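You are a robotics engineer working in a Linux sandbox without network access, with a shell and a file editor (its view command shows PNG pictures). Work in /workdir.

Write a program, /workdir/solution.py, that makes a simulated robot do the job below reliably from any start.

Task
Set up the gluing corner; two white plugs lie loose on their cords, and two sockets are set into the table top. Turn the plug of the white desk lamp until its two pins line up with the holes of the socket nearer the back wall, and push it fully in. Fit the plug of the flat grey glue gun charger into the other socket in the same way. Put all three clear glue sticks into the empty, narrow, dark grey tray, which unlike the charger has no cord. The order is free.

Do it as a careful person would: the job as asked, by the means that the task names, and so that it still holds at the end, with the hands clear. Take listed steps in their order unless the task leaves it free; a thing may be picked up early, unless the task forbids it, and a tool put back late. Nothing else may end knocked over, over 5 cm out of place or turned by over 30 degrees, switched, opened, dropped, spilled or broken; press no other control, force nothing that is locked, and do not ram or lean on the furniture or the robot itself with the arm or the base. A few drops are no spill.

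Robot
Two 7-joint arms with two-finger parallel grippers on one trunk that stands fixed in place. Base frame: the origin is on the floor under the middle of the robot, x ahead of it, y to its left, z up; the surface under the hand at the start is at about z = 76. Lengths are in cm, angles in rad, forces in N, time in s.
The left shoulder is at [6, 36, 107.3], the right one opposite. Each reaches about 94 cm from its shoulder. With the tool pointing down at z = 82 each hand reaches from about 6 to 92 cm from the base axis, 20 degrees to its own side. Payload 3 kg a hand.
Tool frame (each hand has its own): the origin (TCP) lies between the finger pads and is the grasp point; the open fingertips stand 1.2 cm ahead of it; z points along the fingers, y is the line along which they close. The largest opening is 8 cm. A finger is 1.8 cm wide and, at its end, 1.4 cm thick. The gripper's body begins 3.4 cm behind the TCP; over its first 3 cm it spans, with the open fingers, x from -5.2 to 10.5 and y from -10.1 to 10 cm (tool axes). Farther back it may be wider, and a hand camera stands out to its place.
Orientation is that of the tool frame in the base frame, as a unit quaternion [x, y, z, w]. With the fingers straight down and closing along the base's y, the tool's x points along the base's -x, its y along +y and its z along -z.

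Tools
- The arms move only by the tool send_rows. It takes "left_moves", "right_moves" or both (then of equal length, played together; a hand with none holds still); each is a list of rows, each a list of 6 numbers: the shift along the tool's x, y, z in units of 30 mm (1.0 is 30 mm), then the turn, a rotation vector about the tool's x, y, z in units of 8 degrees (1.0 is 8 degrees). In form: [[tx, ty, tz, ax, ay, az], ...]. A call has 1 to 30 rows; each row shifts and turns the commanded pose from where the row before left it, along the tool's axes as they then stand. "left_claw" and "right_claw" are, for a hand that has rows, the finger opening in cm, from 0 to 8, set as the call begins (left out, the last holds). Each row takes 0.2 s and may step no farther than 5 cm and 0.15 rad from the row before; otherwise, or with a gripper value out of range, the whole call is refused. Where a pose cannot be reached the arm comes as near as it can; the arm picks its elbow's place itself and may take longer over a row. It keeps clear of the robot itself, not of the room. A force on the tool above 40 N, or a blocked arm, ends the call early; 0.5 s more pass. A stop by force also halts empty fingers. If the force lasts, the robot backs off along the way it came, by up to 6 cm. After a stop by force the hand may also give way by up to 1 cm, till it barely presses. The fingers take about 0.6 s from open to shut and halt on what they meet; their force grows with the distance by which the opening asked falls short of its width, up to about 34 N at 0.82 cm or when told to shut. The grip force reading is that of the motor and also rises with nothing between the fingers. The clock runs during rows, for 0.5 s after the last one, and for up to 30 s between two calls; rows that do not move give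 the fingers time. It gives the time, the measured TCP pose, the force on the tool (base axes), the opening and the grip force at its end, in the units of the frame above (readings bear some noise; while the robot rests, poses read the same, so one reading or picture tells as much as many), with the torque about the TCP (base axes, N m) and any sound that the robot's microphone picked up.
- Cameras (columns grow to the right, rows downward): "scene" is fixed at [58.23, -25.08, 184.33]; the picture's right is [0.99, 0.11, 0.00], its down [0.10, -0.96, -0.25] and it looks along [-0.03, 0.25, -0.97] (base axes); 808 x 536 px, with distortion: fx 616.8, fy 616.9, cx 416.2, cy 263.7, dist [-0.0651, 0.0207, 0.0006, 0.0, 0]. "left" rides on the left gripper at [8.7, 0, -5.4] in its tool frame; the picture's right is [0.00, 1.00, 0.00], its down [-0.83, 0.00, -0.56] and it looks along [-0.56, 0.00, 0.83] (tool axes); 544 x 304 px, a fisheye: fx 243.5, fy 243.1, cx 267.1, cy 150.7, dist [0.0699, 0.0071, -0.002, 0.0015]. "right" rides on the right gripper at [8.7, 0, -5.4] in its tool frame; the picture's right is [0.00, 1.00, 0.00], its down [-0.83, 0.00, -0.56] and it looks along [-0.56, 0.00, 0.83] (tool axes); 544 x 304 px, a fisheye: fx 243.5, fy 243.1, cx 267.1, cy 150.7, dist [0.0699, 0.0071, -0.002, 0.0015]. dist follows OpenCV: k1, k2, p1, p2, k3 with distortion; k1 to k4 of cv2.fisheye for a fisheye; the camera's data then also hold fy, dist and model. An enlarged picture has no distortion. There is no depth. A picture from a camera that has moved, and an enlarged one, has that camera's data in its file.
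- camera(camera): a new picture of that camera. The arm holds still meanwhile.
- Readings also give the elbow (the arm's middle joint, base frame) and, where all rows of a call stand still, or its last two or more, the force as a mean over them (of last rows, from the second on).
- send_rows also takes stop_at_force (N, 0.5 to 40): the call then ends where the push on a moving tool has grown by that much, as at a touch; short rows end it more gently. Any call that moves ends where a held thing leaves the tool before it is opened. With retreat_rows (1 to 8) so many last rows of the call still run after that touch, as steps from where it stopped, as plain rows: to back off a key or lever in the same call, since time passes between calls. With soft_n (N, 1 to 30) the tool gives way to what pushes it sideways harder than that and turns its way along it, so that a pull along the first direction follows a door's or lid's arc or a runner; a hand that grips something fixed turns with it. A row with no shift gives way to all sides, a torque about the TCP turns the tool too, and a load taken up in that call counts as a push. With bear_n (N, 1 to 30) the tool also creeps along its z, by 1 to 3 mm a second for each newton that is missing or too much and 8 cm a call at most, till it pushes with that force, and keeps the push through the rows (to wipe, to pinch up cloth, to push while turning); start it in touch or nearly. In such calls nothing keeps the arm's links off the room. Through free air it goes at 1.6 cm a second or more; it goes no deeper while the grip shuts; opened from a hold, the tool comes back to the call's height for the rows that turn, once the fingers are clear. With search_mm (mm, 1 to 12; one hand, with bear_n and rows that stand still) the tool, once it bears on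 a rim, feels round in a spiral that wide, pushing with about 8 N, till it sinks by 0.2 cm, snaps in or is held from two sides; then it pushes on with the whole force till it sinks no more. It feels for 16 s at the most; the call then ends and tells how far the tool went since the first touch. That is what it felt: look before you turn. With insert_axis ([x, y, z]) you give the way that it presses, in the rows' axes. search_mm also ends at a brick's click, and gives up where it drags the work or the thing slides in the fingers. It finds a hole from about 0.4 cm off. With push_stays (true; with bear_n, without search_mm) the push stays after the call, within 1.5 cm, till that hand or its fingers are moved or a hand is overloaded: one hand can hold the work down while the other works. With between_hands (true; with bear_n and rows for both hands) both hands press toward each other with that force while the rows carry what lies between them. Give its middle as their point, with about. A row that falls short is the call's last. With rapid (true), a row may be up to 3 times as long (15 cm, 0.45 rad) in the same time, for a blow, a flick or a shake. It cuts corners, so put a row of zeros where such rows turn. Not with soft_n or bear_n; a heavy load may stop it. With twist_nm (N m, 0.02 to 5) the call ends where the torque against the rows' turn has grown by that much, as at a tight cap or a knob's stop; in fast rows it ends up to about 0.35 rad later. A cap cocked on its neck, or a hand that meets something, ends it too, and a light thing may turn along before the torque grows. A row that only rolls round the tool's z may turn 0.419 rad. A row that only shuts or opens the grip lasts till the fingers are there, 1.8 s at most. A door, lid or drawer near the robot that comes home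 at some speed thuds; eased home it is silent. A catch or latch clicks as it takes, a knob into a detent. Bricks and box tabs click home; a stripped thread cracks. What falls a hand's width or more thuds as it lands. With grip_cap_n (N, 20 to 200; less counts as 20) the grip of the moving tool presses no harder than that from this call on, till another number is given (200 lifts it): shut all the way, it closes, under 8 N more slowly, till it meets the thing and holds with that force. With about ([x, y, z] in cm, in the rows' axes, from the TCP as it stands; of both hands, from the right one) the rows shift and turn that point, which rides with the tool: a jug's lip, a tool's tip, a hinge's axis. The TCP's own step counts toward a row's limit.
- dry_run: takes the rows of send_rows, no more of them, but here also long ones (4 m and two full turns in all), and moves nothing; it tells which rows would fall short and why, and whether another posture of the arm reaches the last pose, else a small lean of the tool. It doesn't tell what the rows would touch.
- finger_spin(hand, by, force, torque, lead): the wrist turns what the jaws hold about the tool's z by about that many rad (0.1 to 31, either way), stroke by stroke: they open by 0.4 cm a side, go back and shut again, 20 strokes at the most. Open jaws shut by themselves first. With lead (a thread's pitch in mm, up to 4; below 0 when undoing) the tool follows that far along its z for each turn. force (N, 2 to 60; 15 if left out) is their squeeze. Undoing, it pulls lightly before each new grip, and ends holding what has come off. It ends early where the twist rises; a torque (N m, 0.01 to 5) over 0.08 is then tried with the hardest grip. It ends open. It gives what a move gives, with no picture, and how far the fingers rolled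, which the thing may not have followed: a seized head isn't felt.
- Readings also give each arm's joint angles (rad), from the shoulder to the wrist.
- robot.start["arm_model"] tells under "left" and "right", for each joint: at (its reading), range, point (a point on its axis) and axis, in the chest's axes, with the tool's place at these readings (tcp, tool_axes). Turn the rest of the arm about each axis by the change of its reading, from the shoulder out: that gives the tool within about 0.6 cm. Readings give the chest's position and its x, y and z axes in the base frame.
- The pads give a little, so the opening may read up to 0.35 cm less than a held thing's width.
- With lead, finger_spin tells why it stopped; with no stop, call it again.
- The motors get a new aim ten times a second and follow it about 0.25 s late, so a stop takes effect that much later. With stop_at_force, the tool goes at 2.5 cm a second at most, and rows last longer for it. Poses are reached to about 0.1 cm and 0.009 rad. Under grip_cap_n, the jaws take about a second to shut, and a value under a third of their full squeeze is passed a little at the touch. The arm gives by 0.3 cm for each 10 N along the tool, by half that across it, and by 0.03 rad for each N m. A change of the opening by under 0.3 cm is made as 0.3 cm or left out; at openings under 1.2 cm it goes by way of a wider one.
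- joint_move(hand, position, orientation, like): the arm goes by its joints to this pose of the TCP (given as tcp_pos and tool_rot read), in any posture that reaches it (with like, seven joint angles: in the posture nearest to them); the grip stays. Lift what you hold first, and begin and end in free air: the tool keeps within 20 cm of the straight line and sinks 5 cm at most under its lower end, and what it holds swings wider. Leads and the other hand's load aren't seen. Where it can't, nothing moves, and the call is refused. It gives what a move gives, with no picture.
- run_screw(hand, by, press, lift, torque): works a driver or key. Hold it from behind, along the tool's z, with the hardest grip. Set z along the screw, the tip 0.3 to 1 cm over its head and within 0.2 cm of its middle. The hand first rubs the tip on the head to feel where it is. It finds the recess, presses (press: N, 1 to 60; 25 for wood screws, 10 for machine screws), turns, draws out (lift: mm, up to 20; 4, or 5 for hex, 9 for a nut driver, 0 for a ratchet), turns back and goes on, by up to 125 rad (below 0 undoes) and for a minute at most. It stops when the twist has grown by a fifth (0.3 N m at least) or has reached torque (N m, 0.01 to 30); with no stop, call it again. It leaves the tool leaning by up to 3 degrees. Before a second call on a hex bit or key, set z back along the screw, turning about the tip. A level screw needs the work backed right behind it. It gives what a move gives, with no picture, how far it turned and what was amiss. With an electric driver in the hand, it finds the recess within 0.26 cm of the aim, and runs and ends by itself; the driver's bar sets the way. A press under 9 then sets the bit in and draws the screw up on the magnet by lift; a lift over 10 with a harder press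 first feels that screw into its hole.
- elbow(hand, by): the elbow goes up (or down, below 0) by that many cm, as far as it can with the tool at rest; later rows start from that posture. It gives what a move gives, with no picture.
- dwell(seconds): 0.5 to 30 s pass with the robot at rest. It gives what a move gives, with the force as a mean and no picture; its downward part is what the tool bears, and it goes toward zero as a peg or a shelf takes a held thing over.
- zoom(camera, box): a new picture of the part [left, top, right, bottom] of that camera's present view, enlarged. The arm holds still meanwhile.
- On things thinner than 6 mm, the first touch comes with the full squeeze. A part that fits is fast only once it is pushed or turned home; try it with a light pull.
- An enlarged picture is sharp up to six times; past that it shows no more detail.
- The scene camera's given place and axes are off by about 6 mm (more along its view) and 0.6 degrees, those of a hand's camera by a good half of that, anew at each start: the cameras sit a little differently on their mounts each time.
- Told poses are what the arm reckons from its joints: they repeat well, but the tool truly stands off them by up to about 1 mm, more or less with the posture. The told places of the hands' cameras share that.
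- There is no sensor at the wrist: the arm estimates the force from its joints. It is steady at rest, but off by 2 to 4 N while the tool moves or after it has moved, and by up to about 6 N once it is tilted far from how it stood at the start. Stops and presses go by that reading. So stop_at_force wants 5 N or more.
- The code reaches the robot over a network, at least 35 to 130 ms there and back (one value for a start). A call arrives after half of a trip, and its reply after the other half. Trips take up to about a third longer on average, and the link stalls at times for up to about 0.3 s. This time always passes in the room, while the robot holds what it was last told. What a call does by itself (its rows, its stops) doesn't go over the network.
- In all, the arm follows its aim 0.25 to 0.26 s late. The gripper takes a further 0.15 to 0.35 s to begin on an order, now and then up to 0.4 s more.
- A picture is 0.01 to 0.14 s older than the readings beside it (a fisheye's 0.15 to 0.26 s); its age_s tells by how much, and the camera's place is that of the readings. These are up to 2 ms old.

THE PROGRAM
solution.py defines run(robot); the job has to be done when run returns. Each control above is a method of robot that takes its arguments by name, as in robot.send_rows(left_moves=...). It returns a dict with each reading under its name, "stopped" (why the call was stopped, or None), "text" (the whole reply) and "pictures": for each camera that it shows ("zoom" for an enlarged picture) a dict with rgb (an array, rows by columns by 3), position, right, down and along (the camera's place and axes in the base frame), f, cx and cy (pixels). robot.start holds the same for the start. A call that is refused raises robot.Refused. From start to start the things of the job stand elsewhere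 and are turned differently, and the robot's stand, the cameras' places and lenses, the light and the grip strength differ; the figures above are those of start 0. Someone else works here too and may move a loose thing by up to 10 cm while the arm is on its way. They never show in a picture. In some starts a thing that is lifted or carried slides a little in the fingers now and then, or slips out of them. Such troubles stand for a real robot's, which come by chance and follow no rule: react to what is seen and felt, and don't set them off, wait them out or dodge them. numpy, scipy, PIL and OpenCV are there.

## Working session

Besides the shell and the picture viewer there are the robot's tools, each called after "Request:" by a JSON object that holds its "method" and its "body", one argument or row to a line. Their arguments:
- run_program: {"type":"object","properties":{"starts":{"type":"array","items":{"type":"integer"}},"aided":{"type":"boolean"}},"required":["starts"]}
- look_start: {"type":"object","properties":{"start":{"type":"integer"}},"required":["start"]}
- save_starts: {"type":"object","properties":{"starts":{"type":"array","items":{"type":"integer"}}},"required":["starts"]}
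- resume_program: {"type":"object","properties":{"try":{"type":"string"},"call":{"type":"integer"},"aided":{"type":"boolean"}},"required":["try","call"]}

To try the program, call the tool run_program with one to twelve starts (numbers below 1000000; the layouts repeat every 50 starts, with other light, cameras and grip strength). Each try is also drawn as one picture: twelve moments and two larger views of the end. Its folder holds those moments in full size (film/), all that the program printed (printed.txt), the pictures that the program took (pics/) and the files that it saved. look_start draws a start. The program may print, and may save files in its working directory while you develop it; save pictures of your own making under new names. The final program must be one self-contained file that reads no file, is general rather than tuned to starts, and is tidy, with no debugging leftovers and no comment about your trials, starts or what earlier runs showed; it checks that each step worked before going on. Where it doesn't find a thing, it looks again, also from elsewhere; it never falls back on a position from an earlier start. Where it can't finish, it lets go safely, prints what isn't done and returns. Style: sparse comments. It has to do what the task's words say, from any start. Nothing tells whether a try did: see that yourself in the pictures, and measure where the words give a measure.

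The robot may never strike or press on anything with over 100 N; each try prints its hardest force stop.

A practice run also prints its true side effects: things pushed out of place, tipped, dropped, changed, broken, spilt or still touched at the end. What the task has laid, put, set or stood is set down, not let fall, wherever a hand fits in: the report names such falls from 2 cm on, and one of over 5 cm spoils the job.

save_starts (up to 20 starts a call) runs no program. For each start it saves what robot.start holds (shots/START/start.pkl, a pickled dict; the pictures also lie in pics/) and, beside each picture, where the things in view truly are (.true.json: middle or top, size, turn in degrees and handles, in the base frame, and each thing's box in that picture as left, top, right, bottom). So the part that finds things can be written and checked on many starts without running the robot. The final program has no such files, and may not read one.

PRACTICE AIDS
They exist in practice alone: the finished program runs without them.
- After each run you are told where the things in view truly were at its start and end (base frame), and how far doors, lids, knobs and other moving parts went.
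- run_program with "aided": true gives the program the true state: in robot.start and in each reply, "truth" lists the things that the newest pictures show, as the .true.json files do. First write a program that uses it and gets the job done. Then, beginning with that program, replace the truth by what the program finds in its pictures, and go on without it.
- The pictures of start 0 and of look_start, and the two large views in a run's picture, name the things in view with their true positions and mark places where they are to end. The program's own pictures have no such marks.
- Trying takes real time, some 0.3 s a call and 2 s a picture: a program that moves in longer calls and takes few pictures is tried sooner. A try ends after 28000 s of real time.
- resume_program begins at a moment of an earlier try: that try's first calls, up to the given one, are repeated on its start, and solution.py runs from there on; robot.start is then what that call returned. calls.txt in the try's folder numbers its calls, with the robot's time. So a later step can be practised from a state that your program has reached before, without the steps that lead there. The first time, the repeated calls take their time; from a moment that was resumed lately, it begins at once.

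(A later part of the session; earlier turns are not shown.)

```bash
cd /workdir && cat src/d_fit.py src/e_find.py
```

```text
# ---------------------------------------------------------------- outline fitting

class EdgeMap:
    """The sharp edges that a picture shows round one place, sorted by direction."""

    BINS = 16

    def __init__(self, view, centre, radius):
        self.eye = view.position
        along = unit(centre - self.eye)
        right = unit(np.cross(view.axes[1], along))
        self.axes = np.array([right, np.cross(along, right), along])
        pixel = view.pixel(centre)
        self.step = max(0.7 * pixel, radius / 150)
        self.half = int(radius / self.step)
        self.focal = norm(centre - self.eye) / self.step
        line = np.arange(-self.half, self.half + 1) * self.step
        px = view.project(centre + line[None, :, None] * right + line[:, None, None] * self.axes[1])
        self.seen = ((px > 3) & (px < view.size - 4)).all(-1)
        self.grey = sample(view.log_grey(0.4 * self.step / pixel), px)
        self.width = max(1.0, 1.1 * pixel / self.step)
        fine, wide = (np.abs([cv2.filter2D(self.grey, -1, self.kernel(k, s * self.width))
                              for k in range(self.BINS)]) for s in (1, 2.2))
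        response = np.maximum(fine - 0.8 * wide, 0)
        reach = np.ones((2 * int(2 * self.width) + 1,) * 2)
        noise = np.median(np.abs(fine - wide)[:, self.seen])
        level = cv2.dilate(response.max(0), reach) + 3 * noise + 0.0005
        self.sharp = (response / level) ** 2 * self.seen
        self.spreads = {}

    def kernel(self, k, width):
        angle = np.pi * k / self.BINS
        y, x = np.mgrid[-12:13, -12:13]
        across, along = x * np.cos(angle) + y * np.sin(angle), y * np.cos(angle) - x * np.sin(angle)
        kernel = across * np.exp(-0.5 * (across / width) ** 2 - 0.5 * (along / 3.5) ** 2)
        return (kernel / (kernel * across).sum()).astype(np.float32)

    def spread(self, slack):
        if slack not in self.spreads:
            maps = self.sharp
            n = int(slack / self.step)
            if n:
                bowl = -0.7 * (np.arange(-n, n + 1) / (n + 0.5)) ** 2
                maps = ndimage.grey_dilation(maps, structure=bowl[None, None])
                maps = ndimage.grey_dilation(maps, structure=bowl[None, :, None])
            self.spreads[slack] = maps
        return self.spreads[slack]

    def project(self, points):
        local = (points - self.eye) @ self.axes.T
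        return local[..., :2] / local[..., 2:] * self.focal + self.half

    def support(self, points, tangents, slack):
        """How well an edge runs through each point along its tangent, from 0 to 1."""
        px = self.project(points)
        way = self.project(points + 0.05 * tangents) - px
        k = np.rint(np.arctan2(way[..., 0], -way[..., 1]) / np.pi * self.BINS).astype(int) % self.BINS
        maps = self.spread(slack)
        px = np.clip(px, 0, 2 * self.half)
        px[..., 1] += k * maps.shape[1]
        return sample(maps.reshape(-1, maps.shape[2]), px)


def climb(score, starts, spread, rounds=6, tries=40, shrink=0.7):
    """Improves each start by a narrowing random search; returns them, best first, with scores."""
    random = np.random.default_rng(0)
    best = np.array(starts, float, ndmin=2)
    count, size = best.shape
    steps = np.tile(np.diag(np.broadcast_to(spread, size).astype(float)), (count, 1, 1))
    mean, rows, elite = best.copy(), np.arange(count), max(tries // 6, 3)
    for _ in range(rounds):
        trials = mean[:, None] + random.standard_normal((count, tries, steps.shape[1])) @ steps
        trials[:, 0], trials[:, 1] = best, mean
        values = score(trials.reshape(-1, size)).reshape(count, tries)
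        order = np.argsort(-values, axis=1)[:, :elite]
        chosen = trials[rows[:, None], order]
        moved = (chosen - mean[:, None]) * 0.5 / np.sqrt(elite)
        steps = np.linalg.qr(np.concatenate([steps * shrink, moved], 1), mode="r")
        best, mean, top = chosen[:, 0], chosen.mean(1), values[rows, order[:, 0]]
    order = np.argsort(-top)
    return best[order], top[order]


PLUG_HALF = np.array([1.8, 2.0, 1.2])
PLUG_ROUND, PIN_RADIUS = 0.62, 0.21
PIN_LENGTH, PIN_TIPS = 1.9, np.array([[-0.95, 0, -3.1], [0.95, 0, -3.1]])
SEATED = np.array([0, 0, PLUG_HALF[2]])
SLEEVE_END, SLEEVE_RADIUS = np.array([0, -3.35, 0.15]), 0.55


def box_edges(half, counts):
    """Points on a box's edges, each with its direction, outward diagonal and share of length."""
    rows = []
    for axis, count in enumerate(counts):
        for signs in itertools.product((-1, 1), repeat=2):
            out = np.insert(np.array(signs, float), axis, 0)
            way = np.eye(3)[axis]
            for t in (np.arange(count) + 0.5) / count * 2 - 1:
                rows.append([*(out + t * way) * half, *way, *out, 2 * half[axis] / count])
    rows = np.array(rows)
    return rows[:, :3], rows[:, 3:6], rows[:, 6:9], rows[:, 9]


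class PlugShape:
    """Outline of a plug: a rounded box with pins toward -z and the cord's sleeve toward -y."""

    def __init__(self, density):
        core = PLUG_HALF - PLUG_ROUND
        points, ways, outs, lengths = box_edges(core, (density, density, density // 2))
        rows = [(*point, *way, length, PLUG_ROUND) for point, way, length in zip(points, ways, lengths)]
        corners = np.repeat(list(itertools.product((-1, 1), repeat=3)), 3, 0)
        rows += [(*corner * core, *unit(corner * (1 + np.eye(3)[k % 3])), 0.25, PLUG_ROUND)
                 for k, corner in enumerate(corners)]
        self.outs = np.concatenate([outs, corners])
        self.domed = np.arange(len(rows)) >= len(outs)
        count = density // 2 + 1
        for side in (-1, 1):
            rows += [(0, y, SLEEVE_END[2], 0, side, 0, 2.2 / count, SLEEVE_RADIUS) for y in np.linspace(-2.2, -3.2, count)]
            rows += [(x, 0, z, 0, 0, side, 1.6 / count, PIN_RADIUS)
                     for x in PIN_TIPS[:, 0] for z in np.linspace(-1.45, -2.75, count)]
        rows += [(*(tip + PIN_RADIUS * UP), 0, 0, -1, 0.8, PIN_RADIUS) for tip in PIN_TIPS]
        self.domed = np.r_[self.domed, np.arange(len(self.outs), len(rows)) >= len(rows) - 2]
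        rows = np.array(rows)
        self.points, self.ways, self.lengths, self.radii = rows[:, :3], rows[:, 3:6], rows[:, 6], rows[:, 7:]

    def outline(self, eye):
        """Outline points, their weights and their tangents, for eyes given in the plug's frame."""
        sight = unit(eye[:, None] - self.points)
        normal, n = np.cross(self.ways, sight), len(self.outs)
        weight = norm(normal) * self.lengths
        normal = unit(normal)
        normal[:, self.domed] = np.cross(sight[:, self.domed], normal[:, self.domed])
        normal[:, :n] *= np.sign(dot(normal[:, :n], self.outs))[..., None]
        weight[:, :n] *= (normal[:, :n] * self.outs).min(-1) > -1e-6
        points = self.points + self.radii * normal
        planes = (np.multiply.outer((-1, 1), PLUG_HALF - 0.06)[:, None, None] - points[:, n:]) / (sight[:, n:] + 1e-9)
        weight[:, n:] *= np.maximum(planes.min(0).max(-1), 0) > planes.max(0).min(-1)
        return points, weight, np.cross(normal, sight)

    def match(self, edge_map, centres, frames, slack, floor=-np.inf):
        """How well a picture's edges follow the outline above a floor, for each pose."""
        points, weight, tangents = self.outline(turned(inv(frames), edge_map.eye - centres))
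        points = points @ inv(frames) + centres[:, None]
        weight *= points[..., 2] > floor
        return (edge_map.support(points, tangents @ inv(frames), slack) * weight).sum(1) / (weight.sum(1) + 1)


ROUGH_PLUG, FINE_PLUG = PlugShape(4), PlugShape(8)


def rest_height(frames):
    """Height of a plug's middle over the level surface that it rests on."""
    up = frames[..., 2, :]
    body = np.abs(up) @ (PLUG_HALF - PLUG_ROUND) + PLUG_ROUND
    return np.maximum(np.maximum(body, (-up @ PIN_TIPS.T).max(-1)), SLEEVE_RADIUS - up @ SLEEVE_END)


# ---------------------------------------------------------------- finding things

SOCKET_SPACING = 19.5
PLATE_HALF = np.array([4.2, 4.2])
PLATE_Z = TABLE_Z + 0.9
HOLES = np.array([[0, -0.95, 0], [0, 0.95, 0]])
TRAY_HALF = np.array([6.5, 3.0, 0.9])
CHARGER_HALF = np.array([5.9, 3.3, 1.05])
STICK_HALF, STICK_RADIUS = 5.0, 0.35
# Edges of a finger's black pad, y counted from its gripping face.
PAD_EDGES = np.array([[[0.88, 0.1, 0.93], [0.88, 0.93, 0.93]], [[0.88, 0.93, 0.73], [0.88, 0.93, -0.58]],
                      [[-0.88, 0.1, -0.58], [-0.88, 0.8, -0.58]], [[0.88, 0.8, -0.58], [-0.88, 0.8, -0.58]]])


class Pose:
    def __init__(self, centre, frame, score=0.0):
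        self.centre, self.frame, self.score = np.array(centre, float), frame, score

    def world(self, local):
        return self.centre + np.asarray(local, float) @ self.frame.T

    def carrying(self, other):
        return Pose(self.world(other.centre), self.frame @ other.frame, other.score)

    def inverse(self):
        return Pose(self.local(np.zeros(3)), self.frame.T, self.score)

    def raised(self, height):
        return Pose(self.centre + height * UP, self.frame, self.score)

    def local(self, points):
        return (np.asarray(points, float) - self.centre) @ self.frame

    @property
    def tilt(self):
        return np.arccos(np.clip(self.frame[2, 2], -1, 1))


def rectangle(half, spacing, trim=0.0):
    """Points round a level rectangle, with their outward normals."""
    points, normals = [], []
    for axis, sign in itertools.product((0, 1), (-1, 1)):
        length = half[1 - axis] - trim
        for t in np.linspace(-length, length, int(2 * length / spacing) + 2):
            normals.append(sign * np.eye(3)[axis])
            points.append(normals[-1] * half[axis] + t * np.eye(3)[1 - axis])
    return np.array(points), np.array(normals)


def outline_maps(top, outline, angles, blur, floor, image=None):
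    """For each angle, how clearly a light (above 0) or dark shape lies round each pixel."""
    gy, gx = np.gradient(top.blurred(blur, image))
    level = np.hypot(gx, gy) + floor * top.step / blur
    points, normals = outline
    reach = int(norm(points).max() / top.step) + 2
    maps = []
    for angle in angles:
        turn = yawed(angle - top.angle)
        at = np.rint(points @ turn.T / top.step).astype(int) + reach
        total = 0
        for slope, share in zip((gx, gy), (normals @ turn.T).T):
            kernel = np.zeros((2 * reach + 1,) * 2, np.float32)
            np.add.at(kernel, (at[:, 1], at[:, 0]), -share / len(points))
            total = total + cv2.filter2D(slope / level, -1, kernel, borderType=cv2.BORDER_CONSTANT)
        maps.append(total)
    return np.array(maps)


def filled_maps(top, half, angles, image):
    """For each angle, the mean of an image over an oblong round each pixel."""
    reach = int(norm(half[:2]) / top.step) + 1
    y, x = np.mgrid[-reach:reach + 1, -reach:reach + 1] * top.step
    kernels = [(np.abs(np.dstack([x, y]) @ yawed(angle - top.angle)[:2, :2]) < half[:2]).all(2) for angle in angles]
    return np.array([cv2.filter2D(image.astype(np.float32), -1, kernel / kernel.sum()) for kernel in kernels])


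def peaks(top, maps, angles, apart, count):
    """The best places of a stack of score maps, as level poses."""
    best, found = maps.max(0) * top.seen, []
    for _ in range(count):
        row, column = np.unravel_index(best.argmax(), best.shape)
        if best[row, column] <= 0:
            break
        angle = angles[maps[:, row, column].argmax()]
        found.append(Pose(top.world([column, row]), yawed(angle), best[row, column]))
        cv2.circle(best, (int(column), int(row)), int(apart / top.step), 0, -1)
    return found


def table_candidates(views):
    """Likely places of the pair of sockets, as poses at the far one with x toward the wall."""
    top = TopView(views, [0, 0, PLATE_Z], 0.0, (25, 115), (-105, 75), 0.3)
    angles = np.radians(np.arange(-80, 81, 2.5))
    maps = np.maximum(outline_maps(top, rectangle(PLATE_HALF, top.step, 0.4), angles, 0.3, 0.01), 0)
    maps += np.clip(top.blurred(2.0) - top.blurred(0.7), 0, 0.05) * 3 * (maps > 0.15)
    for k, angle in enumerate(angles):
        shift = heading(angle)[1::-1] * SOCKET_SPACING / top.step
        near = ndimage.shift(maps[k], np.rint(shift), order=0)
        maps[k] = np.sqrt(maps[k] * near)
    return peaks(top, maps, angles, 5.0, 4)


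def fit_socket(view, guess, reach):
    """Refines a socket's place by its plate, its ring and its holes."""
    edge_map = EdgeMap(view, guess.centre, 6.5 + reach)
    points, normals = rectangle(PLATE_HALF - 0.05, 0.8, 0.8)
    points[:, 2] = -0.1
    round_ = heading(np.linspace(0, 2 * np.pi, 16, endpoint=False))
    points = np.concatenate([points, 2.5 * round_, *(hole + 0.28 * round_ for hole in HOLES)])
    tangents = np.cross(UP, np.concatenate([normals, round_, round_, round_]))
    dark = cv2.GaussianBlur(edge_map.grey, (0, 0), 0.7 / edge_map.step)
    dark -= cv2.GaussianBlur(edge_map.grey, (0, 0), 0.15 / edge_map.step)

    def score(x, slack):
        turn, centre = inv(guess.frame @ yawed(x[:, 2])), guess.centre + x[:, None] * [1, 1, 0]
        holes = sample(dark, edge_map.project(centre + HOLES @ turn))
        outline = edge_map.support(centre + points @ turn, tangents @ turn, slack)
        return outline.mean(1) + 0.3 * np.tanh(holes).mean(1)

    line = np.arange(-reach, reach + 0.01, 0.2)
    x = np.array(list(itertools.product(line, line, (-0.04, 0, 0.04))))
    x = x[np.argsort(-score(x, 0.2))[:3]]
    x, _ = climb(lambda x: score(x, 0.1), x, [0.08, 0.08, 0.02])
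    x, value = climb(lambda x: score(x, 0), x[:1], [0.03, 0.03, 0.01])
    return Pose(guess.centre + x[0] * [1, 1, 0], guess.frame @ yawed(x[0, 2]), value[0])


def table_view(views, table, z, step, along=(-74, 9), across=(-14, 64)):
    return TopView(views, [*table.centre[:2], z], bearing(table.frame[:, 0]), along, across, step)


def box_candidates(top, free):
    """Dark, bluish oblongs like the tray and the charger, each with how dark it is inside."""
    angles = np.radians(np.arange(0, 180, 3.0))
    half = (TRAY_HALF + CHARGER_HALF) / 2
    grey, blue = (image - np.median(image[free & top.seen]) for image in (top.grey, top.blurred(0.2, top.blue)))
    tinted = np.clip(blue / 0.05, 0, 1) * np.clip((0.4 - blue) / 0.1, 0, 1)
    maps = -outline_maps(top, rectangle(half, top.step, 0.4), angles, 0.4, 0.06, grey - 3 * np.clip(blue, -0.05, 0.15))
    maps *= filled_maps(top, half - 0.8, angles, tinted) * free
    inside, outside = (rectangle(half + grow, 0.5)[0] for grow in (-1.8, 2.5))
    found = [box for box in peaks(top, maps, angles, 3.0, 5) if box.score > 0.3]
    for box in found:
        box.dark = (np.percentile(sample(grey, top.pixels(box.world(outside))), 65)
                    - np.median(sample(grey, top.pixels(box.world(inside)))))
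    return found


def spot(view, points, size):
    """How much darker than its surroundings the darkest of these places is."""
    blur = size / view.pixel(points.reshape(-1, 3)[0])
    px = view.project(points)
    return (sample(view.log_grey(3 * blur), px) - sample(view.log_grey(blur), px)).max(-1)


def fit_charger(view, guess):
    """The charger's pose, x toward its cord: the end without the dot. Its two brass contacts score."""
    charger = fit_rims(view, guess, CHARGER_RIMS, 1.0, 0.3)
    top = TopView([view], charger.centre, bearing(charger.frame[:, 0]), (-4, 4), (-2, 2), 0.05)
    brass = top.blurred(0.4, top.blue) - top.blurred(0.08, top.blue)
    contacts = np.minimum(brass[20:60, 36:76], 0.06) + np.minimum(brass[20:60, 84:124], 0.06)
    evidence = max(contacts.max() - 3 * np.percentile(np.abs(brass), 85), 0) / 0.12
    near = np.array(list(itertools.product(np.arange(5.1, 5.9, 0.1), np.arange(-0.4, 0.5, 0.1), [0.1])))
    front, back = (spot(view, charger.world(near * [side, 1, 1]), 0.1) for side in (1, -1))
    return Pose(charger.centre, charger.frame @ yawed(np.pi * (front > back)),
                guess.score + charger.score + 0.6 * evidence)


def find_lamp(top):
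    """The lamp's round foot, x toward its key."""
    round_ = heading(np.linspace(0, 2 * np.pi, 200, endpoint=False))
    maps = outline_maps(top, (7.6 * round_, round_), [0], 0.35, 0.015)
    for lamp in peaks(top, maps, [0.0], 4.0, 1):
        dark = top.blurred(1.5) - top.blurred(0.5)
        key = np.max([sample(dark, top.pixels(lamp.world(r * round_))) for r in (4.5, 5, 5.5)], 0).argmax()
        if lamp.score > 0.45:
            return Pose(lamp.centre - 2 * UP, yawed(bearing(round_[key])), lamp.score)
    return None


def fit_rims(view, guess, rims, reach, sink=0.0):
    """Refines a level pose by rectangles on the thing, given as (half sizes, height)."""
    edge_map = EdgeMap(view, guess.centre, 8.0 + reach)
    parts = [rectangle(half, 0.7, 0.6) for half, _ in rims]
    points = np.concatenate([part[0] + z * UP for part, (_, z) in zip(parts, rims)])
    tangents = np.cross(UP, np.concatenate([part[1] for part in parts]))

    def score(x, slack):
        turn = inv(guess.frame @ yawed(x[:, 3]))
        at = guess.centre + x[:, None, :3] + points @ turn
        return edge_map.support(at, tangents @ turn, slack).mean(1) - 0.02 * x[:, 2] ** 2

    line = np.arange(-reach, reach + 0.01, 0.25)
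    x = np.array(list(itertools.product(line, line, [0], (-0.06, -0.03, 0, 0.03, 0.06))))
    x = x[np.argsort(-score(x, 0.25))[:6]]
    x, _ = climb(lambda x: score(x, 0.12), x, [0.12, 0.12, sink, 0.015])
    x, value = climb(lambda x: score(x, 0), x[:3], [0.05, 0.05, sink, 0.008])
    return Pose(guess.centre + x[0, :3], guess.frame @ yawed(x[0, 3]), value[0])


def stands_out(view, tray, hidden):
    """Whether a tray's rim parts dark from light all round, but for the end that a hand hides."""
    points, normals = rectangle(TRAY_HALF, 0.5, 0.6)
    outer, inner = (sample(view.log_grey(1), view.project(tray.world(points + at * normals + TRAY_HALF * UP)))
                    for at in (0.9, -0.3))
    return all(np.percentile((outer - inner)[normals @ side > 0.5], 70) > 0.3
               for side in np.unique(normals, axis=0) if dot(tray.frame @ side, hidden) < 0.5)


TRAY_RIMS = [((6.5, 3.0), 0.9), ((6.3, 2.8), 0.9), ((6.5, 3.0), -0.9)]
CHARGER_RIMS = [((5.9, 3.3), -1.0), ((5.9, 3.3), 0.1), ((4.9, 2.85), 1.05), ((4.55, 2.5), 1.05)]


# The ways a plug can lie, as its pitch and its roll about the cord.
PLUG_LIES = [(-0.45, 0), (0, 0), (0.45, 0), (0, 1.1), (0, -1.1), (0, 1.57), (0, -1.57), (0, np.pi)]


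def plug_candidates(top, free, count):
    angles = np.radians(np.arange(0, 180, 10.0))
    maps = outline_maps(top, rectangle(PLUG_HALF, top.step, 0.4), angles, 0.2, 0.004)
    rough = np.abs(top.blurred(0.1) - top.blurred(0.3))
    maps -= np.minimum(8 * top.blurred(0.6, rough), 0.2)
    grey, blue = (top.blurred(0.6, image) - np.median(image[free]) for image in (top.grey, top.blue))
    return peaks(top, maps * (free & (grey > -0.3) & (np.abs(blue) < 0.055)), angles, 3.0, count)


def fit_plug(view, guess, reach, floor, known=None):
    """Finds the pose of a loose plug near a point, upright or fallen.

    floor gives the height under a place; a known turn counts where the picture hides the cord's sleeve."""
    edge_map = EdgeMap(view, guess, 4.8 + reach)

    def pose(x):
        frames = yawed(x[:, 2]) @ rot(x[:, 3:4] * [1, 0, 0]) @ rot(x[:, 4:5] * [0, 1, 0])
        points, height = guess + x[:, :2] @ edge_map.axes[:2], rest_height(frames) + x[:, 5]
        return view.at_height(points, floor(view.at_height(points, TABLE_Z + 0.4 + height)) + height), frames

    def score(shape, slack):
        return lambda x: (shape.match(edge_map, *pose(x), slack) - 0.06 * x[:, 3] ** 2
                          - np.minimum(0.15 * x[:, 4] ** 2, 0.04) - 0.015 * np.log1p((x[:, 5] / 0.25) ** 2)
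                          - (0 if known is None else 0.12 * (np.cos(x[:, 2] - known) < 0.7)))

    line = np.arange(-reach, reach + 0.01, 0.4)
    yaws = np.arange(24) * np.pi / 12
    starts = []
    for lie, quarter in itertools.product(PLUG_LIES, np.split(yaws, 4)):
        x = np.array([(a, b, yaw, *lie, 0) for a in line for b in line for yaw in quarter])
        starts.append(x[score(ROUGH_PLUG, 0.4)(x).argmax()])
    x, _ = climb(score(ROUGH_PLUG, 0.25), starts, [0.2, 0.2, 0.1, 0.2, 0.12, 0.1], 5, 30)
    x, _ = climb(score(ROUGH_PLUG, 0.15), x[:14], [0.1, 0.1, 0.06, 0.1, 0.08, 0.15], 5)
    x, _ = climb(score(FINE_PLUG, 0.08), x[:7], [0.06, 0.06, 0.04, 0.08, 0.08, 0.3], 8)
    x, values = climb(score(FINE_PLUG, 0), x[:3], [0.02, 0.02, 0.015, 0.03, 0.03, 0.15], 8)
    centres, frames = pose(x)
    return Pose(centres[0], frames[0], values[0])


def fit_plugged(view, socket):
    """The pose of a plug whose pins are in a socket's holes, however deep."""
    edge_map = EdgeMap(view, socket.centre + 2 * UP, 5.5)

    def pose(x):
        return socket.world(SEATED + x[:, :3]), socket.frame @ yawed(x[:, 3])

    def score(slack):
        return lambda x: (FINE_PLUG.match(edge_map, *pose(x), slack, PLATE_Z + 0.1) - 0.3 * norm(x[:, :2]) ** 2
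                          - np.abs(x[:, 2] - np.clip(x[:, 2], -0.1, PIN_LENGTH)) - np.cos(x[:, 3]) ** 2)

    x = [(0, 0, height, turn) for height in (0, 0.5, 1.0, 1.5) for turn in (np.pi / 2, -np.pi / 2)]
    x, _ = climb(score(0.12), x, [0.12, 0.12, 0.15, 0.02])
    x, values = climb(score(0), x[:4], [0.04, 0.04, 0.08, 0.01], 8)
    centres, frames = pose(x)
    return Pose(centres[0], frames[0], values[0])


def fit_held_plug(view, tool, guess, floor=-np.inf):
    """A plug's pose in the tool frame; the pads leave it free only in their own plane."""
    edge_map = EdgeMap(view, tool.world(guess.centre), 4.6)
    flush = rot(np.cross(guess.frame[:, 0], [0, np.sign(guess.frame[1, 0]), 0])) @ guess.frame

    def pose(x):
        return guess.centre * [1, 0, 1] + x[:, :3], rot(x[:, 3:]) @ flush

    def score(shape, slack):
        def value(x):
            centres, frames = pose(x)
            doubt = np.log1p((x / [1.5, 0.2, 1.5, 0.06, 0.7, 0.06]) ** 2).sum(1)
            return shape.match(edge_map, tool.world(centres), tool.frame @ frames, slack, floor) - 0.03 * doubt
        return value

    line = np.arange(-1.5, 1.51, 0.15)
    pitches = np.radians(np.arange(-40, 41, 5))
    x = np.array(list(itertools.product(line, [0], line, [0], pitches, [0])))
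    values = score(ROUGH_PLUG, 0.15)(x).reshape(-1, len(pitches))
    x = x.reshape(-1, len(pitches), 6)[values.argmax(0), np.arange(len(pitches))]
    x, _ = climb(score(FINE_PLUG, 0.08), x, [0.08, 0.05, 0.08, 0.03, 0.04, 0.03], 9)
    x, values = climb(score(FINE_PLUG, 0), x[:6], [0.03, 0.02, 0.03, 0.005, 0.02, 0.005], 12, 60, 0.8)
    centres, frames = pose(x)
    return Pose(centres[0], frames[0], values[0])


def faint_marks(top, free):
    """Fine detail of the plain surface, and a mask of where the surface is plain."""
    scaled = np.clip((top.grey - np.median(top.grey[free])) * 100 + 170, 0, 255).astype(np.uint8)
    coarse = cv2.medianBlur(scaled, 2 * int(1.0 / top.step) + 1)
    jump = cv2.morphologyEx(coarse, cv2.MORPH_GRADIENT, np.ones((2 * int(0.2 / top.step) + 1,) * 2))
    tint = top.blurred(0.15, top.blue)
    plain = free & top.seen & (jump < 11) & (np.abs(scaled - coarse.astype(int)) < 28)
    plain &= ndimage.binary_erosion(np.abs(tint - np.percentile(tint[free], 65)) < 0.08, border_value=1,
                                    iterations=int(0.2 / top.step) + 1)
    parts, _ = ndimage.label(plain)
    plain &= (np.bincount(parts.ravel()) * top.step ** 2 > 15)[parts]
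    weight = plain.astype(np.float32)
    fine, wide = (top.blurred(cm, top.grey * weight) / (top.blurred(cm, weight) + 1e-6) for cm in (0.08, 0.35))
    return (fine - wide) * weight, weight


def stick_candidates(top, free, angles, count):
    """Faint straight marks that are as long as a glue stick and end there."""
    fine, weight = faint_marks(top, free)
    if not weight.any():
        return []
    noise = np.median(np.abs(fine[weight > 0]))
    height, width = fine.shape
    size = int(np.hypot(height, width))
    cells = lambda cm: int(round(cm / top.step))
    across = lambda image: cv2.blur(image, (1, cells(0.55) * 2 + 1))
    maps = []
    for angle in angles:
        warp = cv2.getRotationMatrix2D((width / 2, height / 2), np.degrees(angle - top.angle), 1)
        warp[:, 2] += (size - np.array([width, height])) / 2
        piece, valid = (cv2.blur(cv2.warpAffine(image, warp, (size, size)), (cells(1.0) * 2 + 1, 1))
                        for image in (fine, weight))
        inner, known = ([np.roll(image, cells(at), 1) for at in (-4, -2, 0, 2, 4)] for image in (piece, valid))
        mean, share = sum(inner) / np.maximum(sum(known), 3), across(sum(known) / 5)
        power = across(mean * mean)
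        misfit = across(sum((part - mean * w) ** 2 for part, w in zip(inner, known))) / 5
        beyond = sum(np.abs(across(np.roll(piece, cells(at), 1) * mean)) for at in (-6.4, 6.4))
        beside = np.minimum(np.roll(power, cells(1.3), 0), np.roll(power, -cells(1.3), 0))
        value = (power - misfit - beyond) / (power + 2 * beside + noise ** 2 + (power / 0.04) ** 2 + 1e-9)
        value *= power / (cv2.dilate(power, np.ones((cells(2), 1))) + 1e-12) * np.minimum(share + 0.1, 1)
        maps.append(cv2.warpAffine(value, warp, (width, height), flags=cv2.WARP_INVERSE_MAP | 1) * free)
    found = []
    for stick in peaks(top, np.array(maps), angles, 1.2, 4 * count):
        if all(segment_gap(stick, other) > 1.0 for other in found):
            found.append(stick)
    return found[:count]


def segment_gap(a, b):
    """Mean distance of one stick's middle part from another stick's line."""
    local = b.local(a.world(np.outer((-2, 0, 2), [1, 0, 0])))
    return box_distance(local[:, :2], np.array([STICK_HALF, 0])).mean()


def fit_stick(view, guess):
    """Refines a stick's place; the score tells how crisp and how well bounded its mark is."""
    step = 0.05
    top = TopView([view], guess.centre, bearing(guess.frame[:, 0]), (-9, 9.01), (-3, 3.01), step)
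    fine, weight = faint_marks(top, top.seen)
    along, across = np.arange(-180, 181) * step, np.arange(-40, 41) * step

    def strip(image, slope):
        px = np.stack(np.broadcast_arrays(along + 9, across[:, None] + 3 + slope * along), -1)
        return sample(image, px / step)

    def profile(patch, valid, span):
        return (patch * valid)[:, span].sum(1) / (valid[:, span].sum(1) + 10)

    middle, core = np.abs(along) < 4, np.abs(across) < 1.0
    slope = max(np.linspace(-0.08, 0.08, 33),
                key=lambda s: norm(np.diff(profile(strip(fine, s), strip(weight, s), middle))[core[1:]]))
    patch, valid = strip(fine, slope), strip(weight, slope)
    shape = profile(patch, valid, middle)
    crisp = shape - ndimage.gaussian_filter1d(shape, 0.1 / step)
    energy = ndimage.uniform_filter1d(crisp ** 2, int(0.9 / step))
    offset = across[(ndimage.gaussian_filter1d(energy, 4) * core).argmax()]
    near = np.abs(across - offset) < 0.6
    presence = shape[near] @ patch[near] / (shape[near] @ shape[near] + 1e-12)
    evidence = np.clip(presence - 0.5, -0.6, 0.6) * valid[near].mean(0) ** 2
    fit = ndimage.uniform_filter1d(evidence, int(2 * STICK_HALF / step) + 1, mode="constant")
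    shift = along[(fit - 0.001 * along ** 2 - (np.abs(along) > 2)).argmax()]
    inside = np.abs(along - shift) < STICK_HALF
    ends = np.abs(np.abs(along - shift) - STICK_HALF - 1.5) < 1.2
    known = valid[near].mean(0) ** 2
    bounded = (evidence[inside].sum() / (known[inside].sum() + 1)
               - (evidence + 0.5 * known)[ends].sum() / (known[ends].sum() + 1))
    floor = np.median(np.abs(crisp[np.abs(across - offset) > 0.9])) + 1e-4
    yellow = strip(np.log((top.rgb[..., 1] + 6) / (top.rgb[..., 2] + 6)), slope)
    sides = [(np.abs(across - offset - s) < 0.3)[:, None] & inside & (valid > 0.9) for s in (-1, 1)]
    border = abs(np.median(yellow[sides[0]]) - np.median(yellow[sides[1]])) if min(map(np.sum, sides)) > 500 else 0
    score = min(crisp[near].std() / floor / 7, shape[near].std() / 0.01, bounded / 0.35, 0.02 / (border + 1e-6), 1)
    return Pose(guess.world([shift, offset + slope * shift, 0]), guess.frame @ yawed(slope), score)
```

```bash
cd /workdir && cat src/f_cord.py src/g_robot.py
```

```text
# ---------------------------------------------------------------- cords

CORD_LENGTH = {"lamp": 21.5, "charger": 19.5}
CORD_STEP = 0.5
CORD_TURNS = 32
OUTLET = {"lamp": np.array([0.5, 8.0, 0.6]), "charger": np.array([5.9, 0, -0.4])}


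def cord_maps(top):
    """For each direction, how much each place looks like a light cord running that way."""
    reach = int(0.9 / top.step)
    y, x = np.mgrid[-reach:reach + 1, -reach:reach + 1] * top.step
    maps = []
    for angle in np.arange(CORD_TURNS // 2) * 2 * np.pi / CORD_TURNS:
        along, across = x * np.cos(angle) + y * np.sin(angle), y * np.cos(angle) - x * np.sin(angle)
        bands = [np.exp(-0.5 * ((across - at) / width) ** 2 - 0.5 * (along / 0.25) ** 2)
                 for at, width in ((0, 0.12), (-0.42, 0.08), (0.42, 0.08))]
        middle, left, right = (cv2.filter2D(top.grey, -1, band / band.sum()) for band in bands)
        maps.append(np.minimum(middle - left, middle - right))
    maps = np.array(maps)
    best = maps.max(0)
    return np.tanh(np.maximum(maps, 0) / 0.08) * (np.maximum(maps, 0) / (np.maximum(best, 0) + 0.005)) ** 2


def trace_cord(top, maps, covered, start, way, length):
    """The likeliest paths of a cord from a point on, step by step; covered places count as neutral."""
    px, turn = top.pixels(start)[None], np.array([bearing(way) - top.angle])
    gain, steps = np.zeros(1), []
    bends = np.array([-0.9, -0.6, -0.4, -0.2, 0, 0.2, 0.4, 0.6, 0.9, np.pi])
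    cost = np.minimum(1.2 * bends ** 2 + 0.2 * np.abs(bends), 3.0)
    size = np.array(top.grey.shape[::-1])
    for _ in range(int(length / CORD_STEP)):
        parent = np.repeat(np.arange(len(px)), len(bends))
        turn = (turn[:, None] + bends).ravel()
        px = px[parent] + heading(turn)[:, :2] * CORD_STEP / top.step
        column, row = np.clip(np.rint(px).astype(int), 0, size - 1).T
        k = np.rint(turn / (2 * np.pi) * CORD_TURNS).astype(int) % CORD_TURNS
        look = maps[k % len(maps), row, column]
        look = np.where(covered[row, column], np.maximum(look, 0.35), look)
        gain = (gain[:, None] - cost).ravel() + 2 * (np.minimum(look, 0.6) - 0.6)
        order = np.argsort(-gain)
        cell = (np.rint(px[order] * top.step / 0.25) @ [1, 1000] * CORD_TURNS + k[order]).astype(int)
        keep = order[np.sort(np.unique(cell, return_index=True)[1])[:6000]]
        px, turn, gain = px[keep], turn[keep], gain[keep]
        steps.append((top.world(px), turn + top.angle, gain, parent[keep]))
    return steps


def cord_to(steps, end, full):
    """The traced path that best ends at a point after about a cord's length, with its score."""
    options = []
    for n, (points, _, gain, _) in enumerate(steps):
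        length = (n + 1) * CORD_STEP
        value = gain - 4 * np.maximum(norm((points - end)[:, :2]) - 0.8, 0)
        value -= max(full - 1.5 - length, 0) + 3 * max(length - full, 0)
        options.append((value.max(), n, value.argmax()))
    score, n, k = max(options)
    path = []
    for points, _, _, parent in steps[n::-1]:
        path.append(points[k])
        k = parent[k]
    return score, np.array(path[::-1])


# ---------------------------------------------------------------- the robot

class Setback(Exception):
    """A step did not work out; the scene has to be looked at again."""


def waypoint(centre, frame):
    """A tool pose as six numbers: place, lean and azimuth."""
    swing, azimuth = swing_twist(frame)
    return np.concatenate([centre, swing[..., :2], azimuth[..., None]], -1)


def waypoint_frame(point):
    return from_swing_twist(point[..., 3:] * [1, 1, 0], point[..., 5])


def near_turn(point, other):
    """The same waypoint, its azimuth counted within half a turn of another's."""
    return np.r_[point[:5], other[5] + wrap(point[5] - other[5])]


def step_count(a, b, shift, turn):
    return int(np.ceil(max(norm((b - a)[..., :3]).max() / shift, norm((b - a)[..., 3:]).max() / turn)))


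class Rig:
    """Passes calls on to the robot and keeps its latest readings."""

    def __init__(self, robot):
        self.robot, self.state = robot, dict(robot.start)
        self.arms = [Arm(self, "right"), Arm(self, "left")]
        self.overhead = Camera(self, "scene")

    def call(self, name, **arguments):
        try:
            reply = getattr(self.robot, name)(**arguments)
        except self.robot.Refused as refusal:
            raise Setback(f"{name} was refused: {refusal}")
        if "clock" in reply:
            self.state = {key: value for key, value in self.state.items() if "mean" not in key}
            self.state.update(reply)
        note_call(name, arguments, reply)  # dbg
        return reply


class Camera:
    """Takes pictures and corrects them for the way the camera really sits."""

    def __init__(self, rig, name):
        self.rig, self.name = rig, name
        self.shift, self.turn = np.zeros(3), np.zeros(3)
        self.wide = View(rig.state["pictures"][name])

    def present(self):
        return self.wide.corrected(self.shift, self.turn)

    def picture(self):
        self.wide = View(self.rig.call("camera", camera=self.name)["pictures"][self.name])
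        return self.present()

    def enlarge(self, low, high):
        size = self.wide.size
        extent = np.minimum(high - low, size)
        low = np.clip(low, 0, size - extent)
        box = [int(value) for value in (*low, *(low + extent))]
        reply = self.rig.call("zoom", camera=self.name, box=box)
        return View(reply["pictures"]["zoom"]).corrected(self.shift, self.turn)

    def zoom(self, point, radius):
        view = self.present()
        middle = view.project(point)
        if not view.shows(point, -20):
            raise Setback(f"the {self.name} camera does not see the place")
        half = max(radius / norm(point - view.position) * view.focal[0] * 1.1, 45)
        half = half * np.array([1.5 if self.name == "scene" else 1, 1])
        return self.enlarge(middle - half, middle + half)

    def tiles(self, points, detail):
        """A plain picture, and enlarged ones that cover these points with pixels of about that size."""
        view = self.picture()
        px = view.project(points[view.shows(points, 0)])
        if not len(px):
            return [view]
        side = min(1, detail / view.pixel(points.mean(0))) * view.size
        low, high = px.min(0) - 4, px.max(0) + 4
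        counts = np.ceil((high - low) / side).astype(int)
        side = (high - low) / counts
        corners = [low + side * at for at in np.ndindex(*counts)]
        return [view] + [self.enlarge(corner - 5, corner + side + 5) for corner in corners
                         if ((px > corner) & (px < corner + side)).all(1).any()]


class HandCamera(Camera):
    def __init__(self, arm):
        super().__init__(arm.rig, arm.name)
        self.arm, self.calibrated = arm, False
        self.place, self.axes = arm.pose.local(self.wide.position), self.wide.axes @ arm.pose.frame

    def present(self):
        tool = self.arm.pose
        self.wide.position, self.wide.axes = tool.world(self.place), self.axes @ tool.frame.T
        return super().present()

    def calibrate(self):
        """Finds the camera's mounting error from the edges of the finger pads."""
        if self.calibrated:
            return
        tool, gap = self.arm.pose, self.arm.gap
        view = self.zoom(tool.centre, gap / 2 + 1.8)
        edge_map = EdgeMap(view, tool.centre, gap / 2 + 2.3)
        ends = np.concatenate([(PAD_EDGES + [0, gap / 2, 0]) * [1, side, 1] for side in (-1, 1)])
        share = np.linspace(0.1, 0.9, 6)[:, None, None]
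        points = tool.world(ends[:, 0] + share * (ends[:, 1] - ends[:, 0])).reshape(-1, 3)
        tangents = np.tile(unit(ends[:, 1] - ends[:, 0]) @ tool.frame.T, (6, 1))

        def score(x, slack):
            shift, turn = x[:, None, :3] @ view.axes, rot(x[:, 3:] @ view.axes)
            seen_at = (points - view.position - shift) @ turn + view.position
            doubt = norm(x[:, :3] / 0.35) ** 2 + norm(x[:, 3:] / 0.005) ** 2
            return edge_map.support(seen_at, tangents, slack).mean(1) - 0.002 * doubt

        x = np.zeros((5, 6))
        for slack, spread in ((0.2, 0.3), (0.08, 0.1), (0, 0.04)):
            x, values = climb(lambda x: score(x, slack), x, [spread] * 3 + [0.003] * 3, 9, 100)
        note("calibrate", self.name, x[0, :3], np.degrees(x[0, 3:]), values[0])  # dbg
        if values[0] > 0.4:
            self.shift, self.turn, self.calibrated = x[0, :3], x[0, 3:], True


class Arm:
    def __init__(self, rig, name):
        self.rig, self.name = rig, name
        self.side = 1 if name == "left" else -1
        self.chain = Chain(rig.state["arm_model"][name], np.array(rig.state["chest position"]))
        self.camera = HandCamera(self)
        self.first = {"position": self.reading("tcp_pos").tolist(), "orientation": self.reading("tool_rot").tolist(),
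                      "like": self.joints.tolist()}

    def reading(self, key):
        return np.array(self.rig.state[f"{self.name}_{key}"], float)

    @property
    def pose(self):
        return Pose(self.reading("tcp_pos"), Rotation.from_quat(self.reading("tool_rot")).as_matrix())

    @property
    def point(self):
        return waypoint(self.pose.centre, self.pose.frame)

    @property
    def joints(self):
        return self.reading("joint angles")

    @property
    def gap(self):
        return float(self.reading("finger_gap"))

    @property
    def force(self):
        return self.reading("mean force" if f"{self.name}_mean force" in self.rig.state else "ft_force")

    def send(self, rows, claw=None, **options):
        options[f"{self.name}_moves"] = np.asarray(rows, float).tolist()
        if claw is not None:
            options[f"{self.name}_claw"] = float(claw)
        return self.rig.call("send_rows", **options)

    def grip(self, claw):
        self.send(np.zeros((1, 6)), claw)

    def follow(self, path, claw=None, pace=1.0, **options):
        """Moves through waypoints, the first of which is the present pose; True if it got to the end."""
        points = [path[0]]
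        for a, b in zip(path[:-1], path[1:]):
            if norm(b - a) > 1e-4:
                points += list(np.linspace(a, b, step_count(a, b, 4 * pace, 0.13 * pace) + 1)[1:])
        points = np.array(points + points[-1:] * (len(points) == 1))
        while len(points) > 1:
            frames = waypoint_frame(points[:31])
            rows = np.concatenate([turned(inv(frames[:-1]), np.diff(points[:31, :3], axis=0)) / 3,
                                   np.degrees(rotvec(inv(frames[:-1]) @ frames[1:])) / 8], 1)
            reply = self.send(rows, claw, **options)
            if reply["stopped"]:
                return False
            short = re.search(r"out of reach.*?row (\d+)", reply["text"])
            points = points[max(int(short[1]), 1) if short else len(rows):].copy()
            if short:
                points[0] = near_turn(self.point, points[0])
                if step_count(points[0], points[min(1, len(points) - 1)], 4.9, 0.145) > 1:
                    return False
        return True

    def go(self, centre, frame=None, claw=None, pace=1.0, **options):
        """A short, straight move."""
        goal = waypoint(np.asarray(centre, float), self.pose.frame if frame is None else frame)
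        return self.follow([self.point, near_turn(goal, self.point)], claw, pace, **options)

    def unwind(self):
        """Goes back to the arm's first posture, by its joints once the hand is near there."""
        path = np.tile(self.point, (4, 1))
        path[1:, 2], path[2:, :2], path[3, 2] = max(path[0, 2], TRANSIT_Z + 3), self.first["position"][:2], 104
        self.follow(path)
        self.rig.call("joint_move", hand=self.name, **self.first)

    def nudge(self, shift, **options):
        """Shifts the commanded pose, which under load is not the measured one, and rests there."""
        count = int(norm(shift) / 0.3) + 1
        row = np.r_[shift @ self.pose.frame / 3 / count, 0, 0, 0]
        return self.send([row] * count + [np.zeros(6)] * 2, **options)
```

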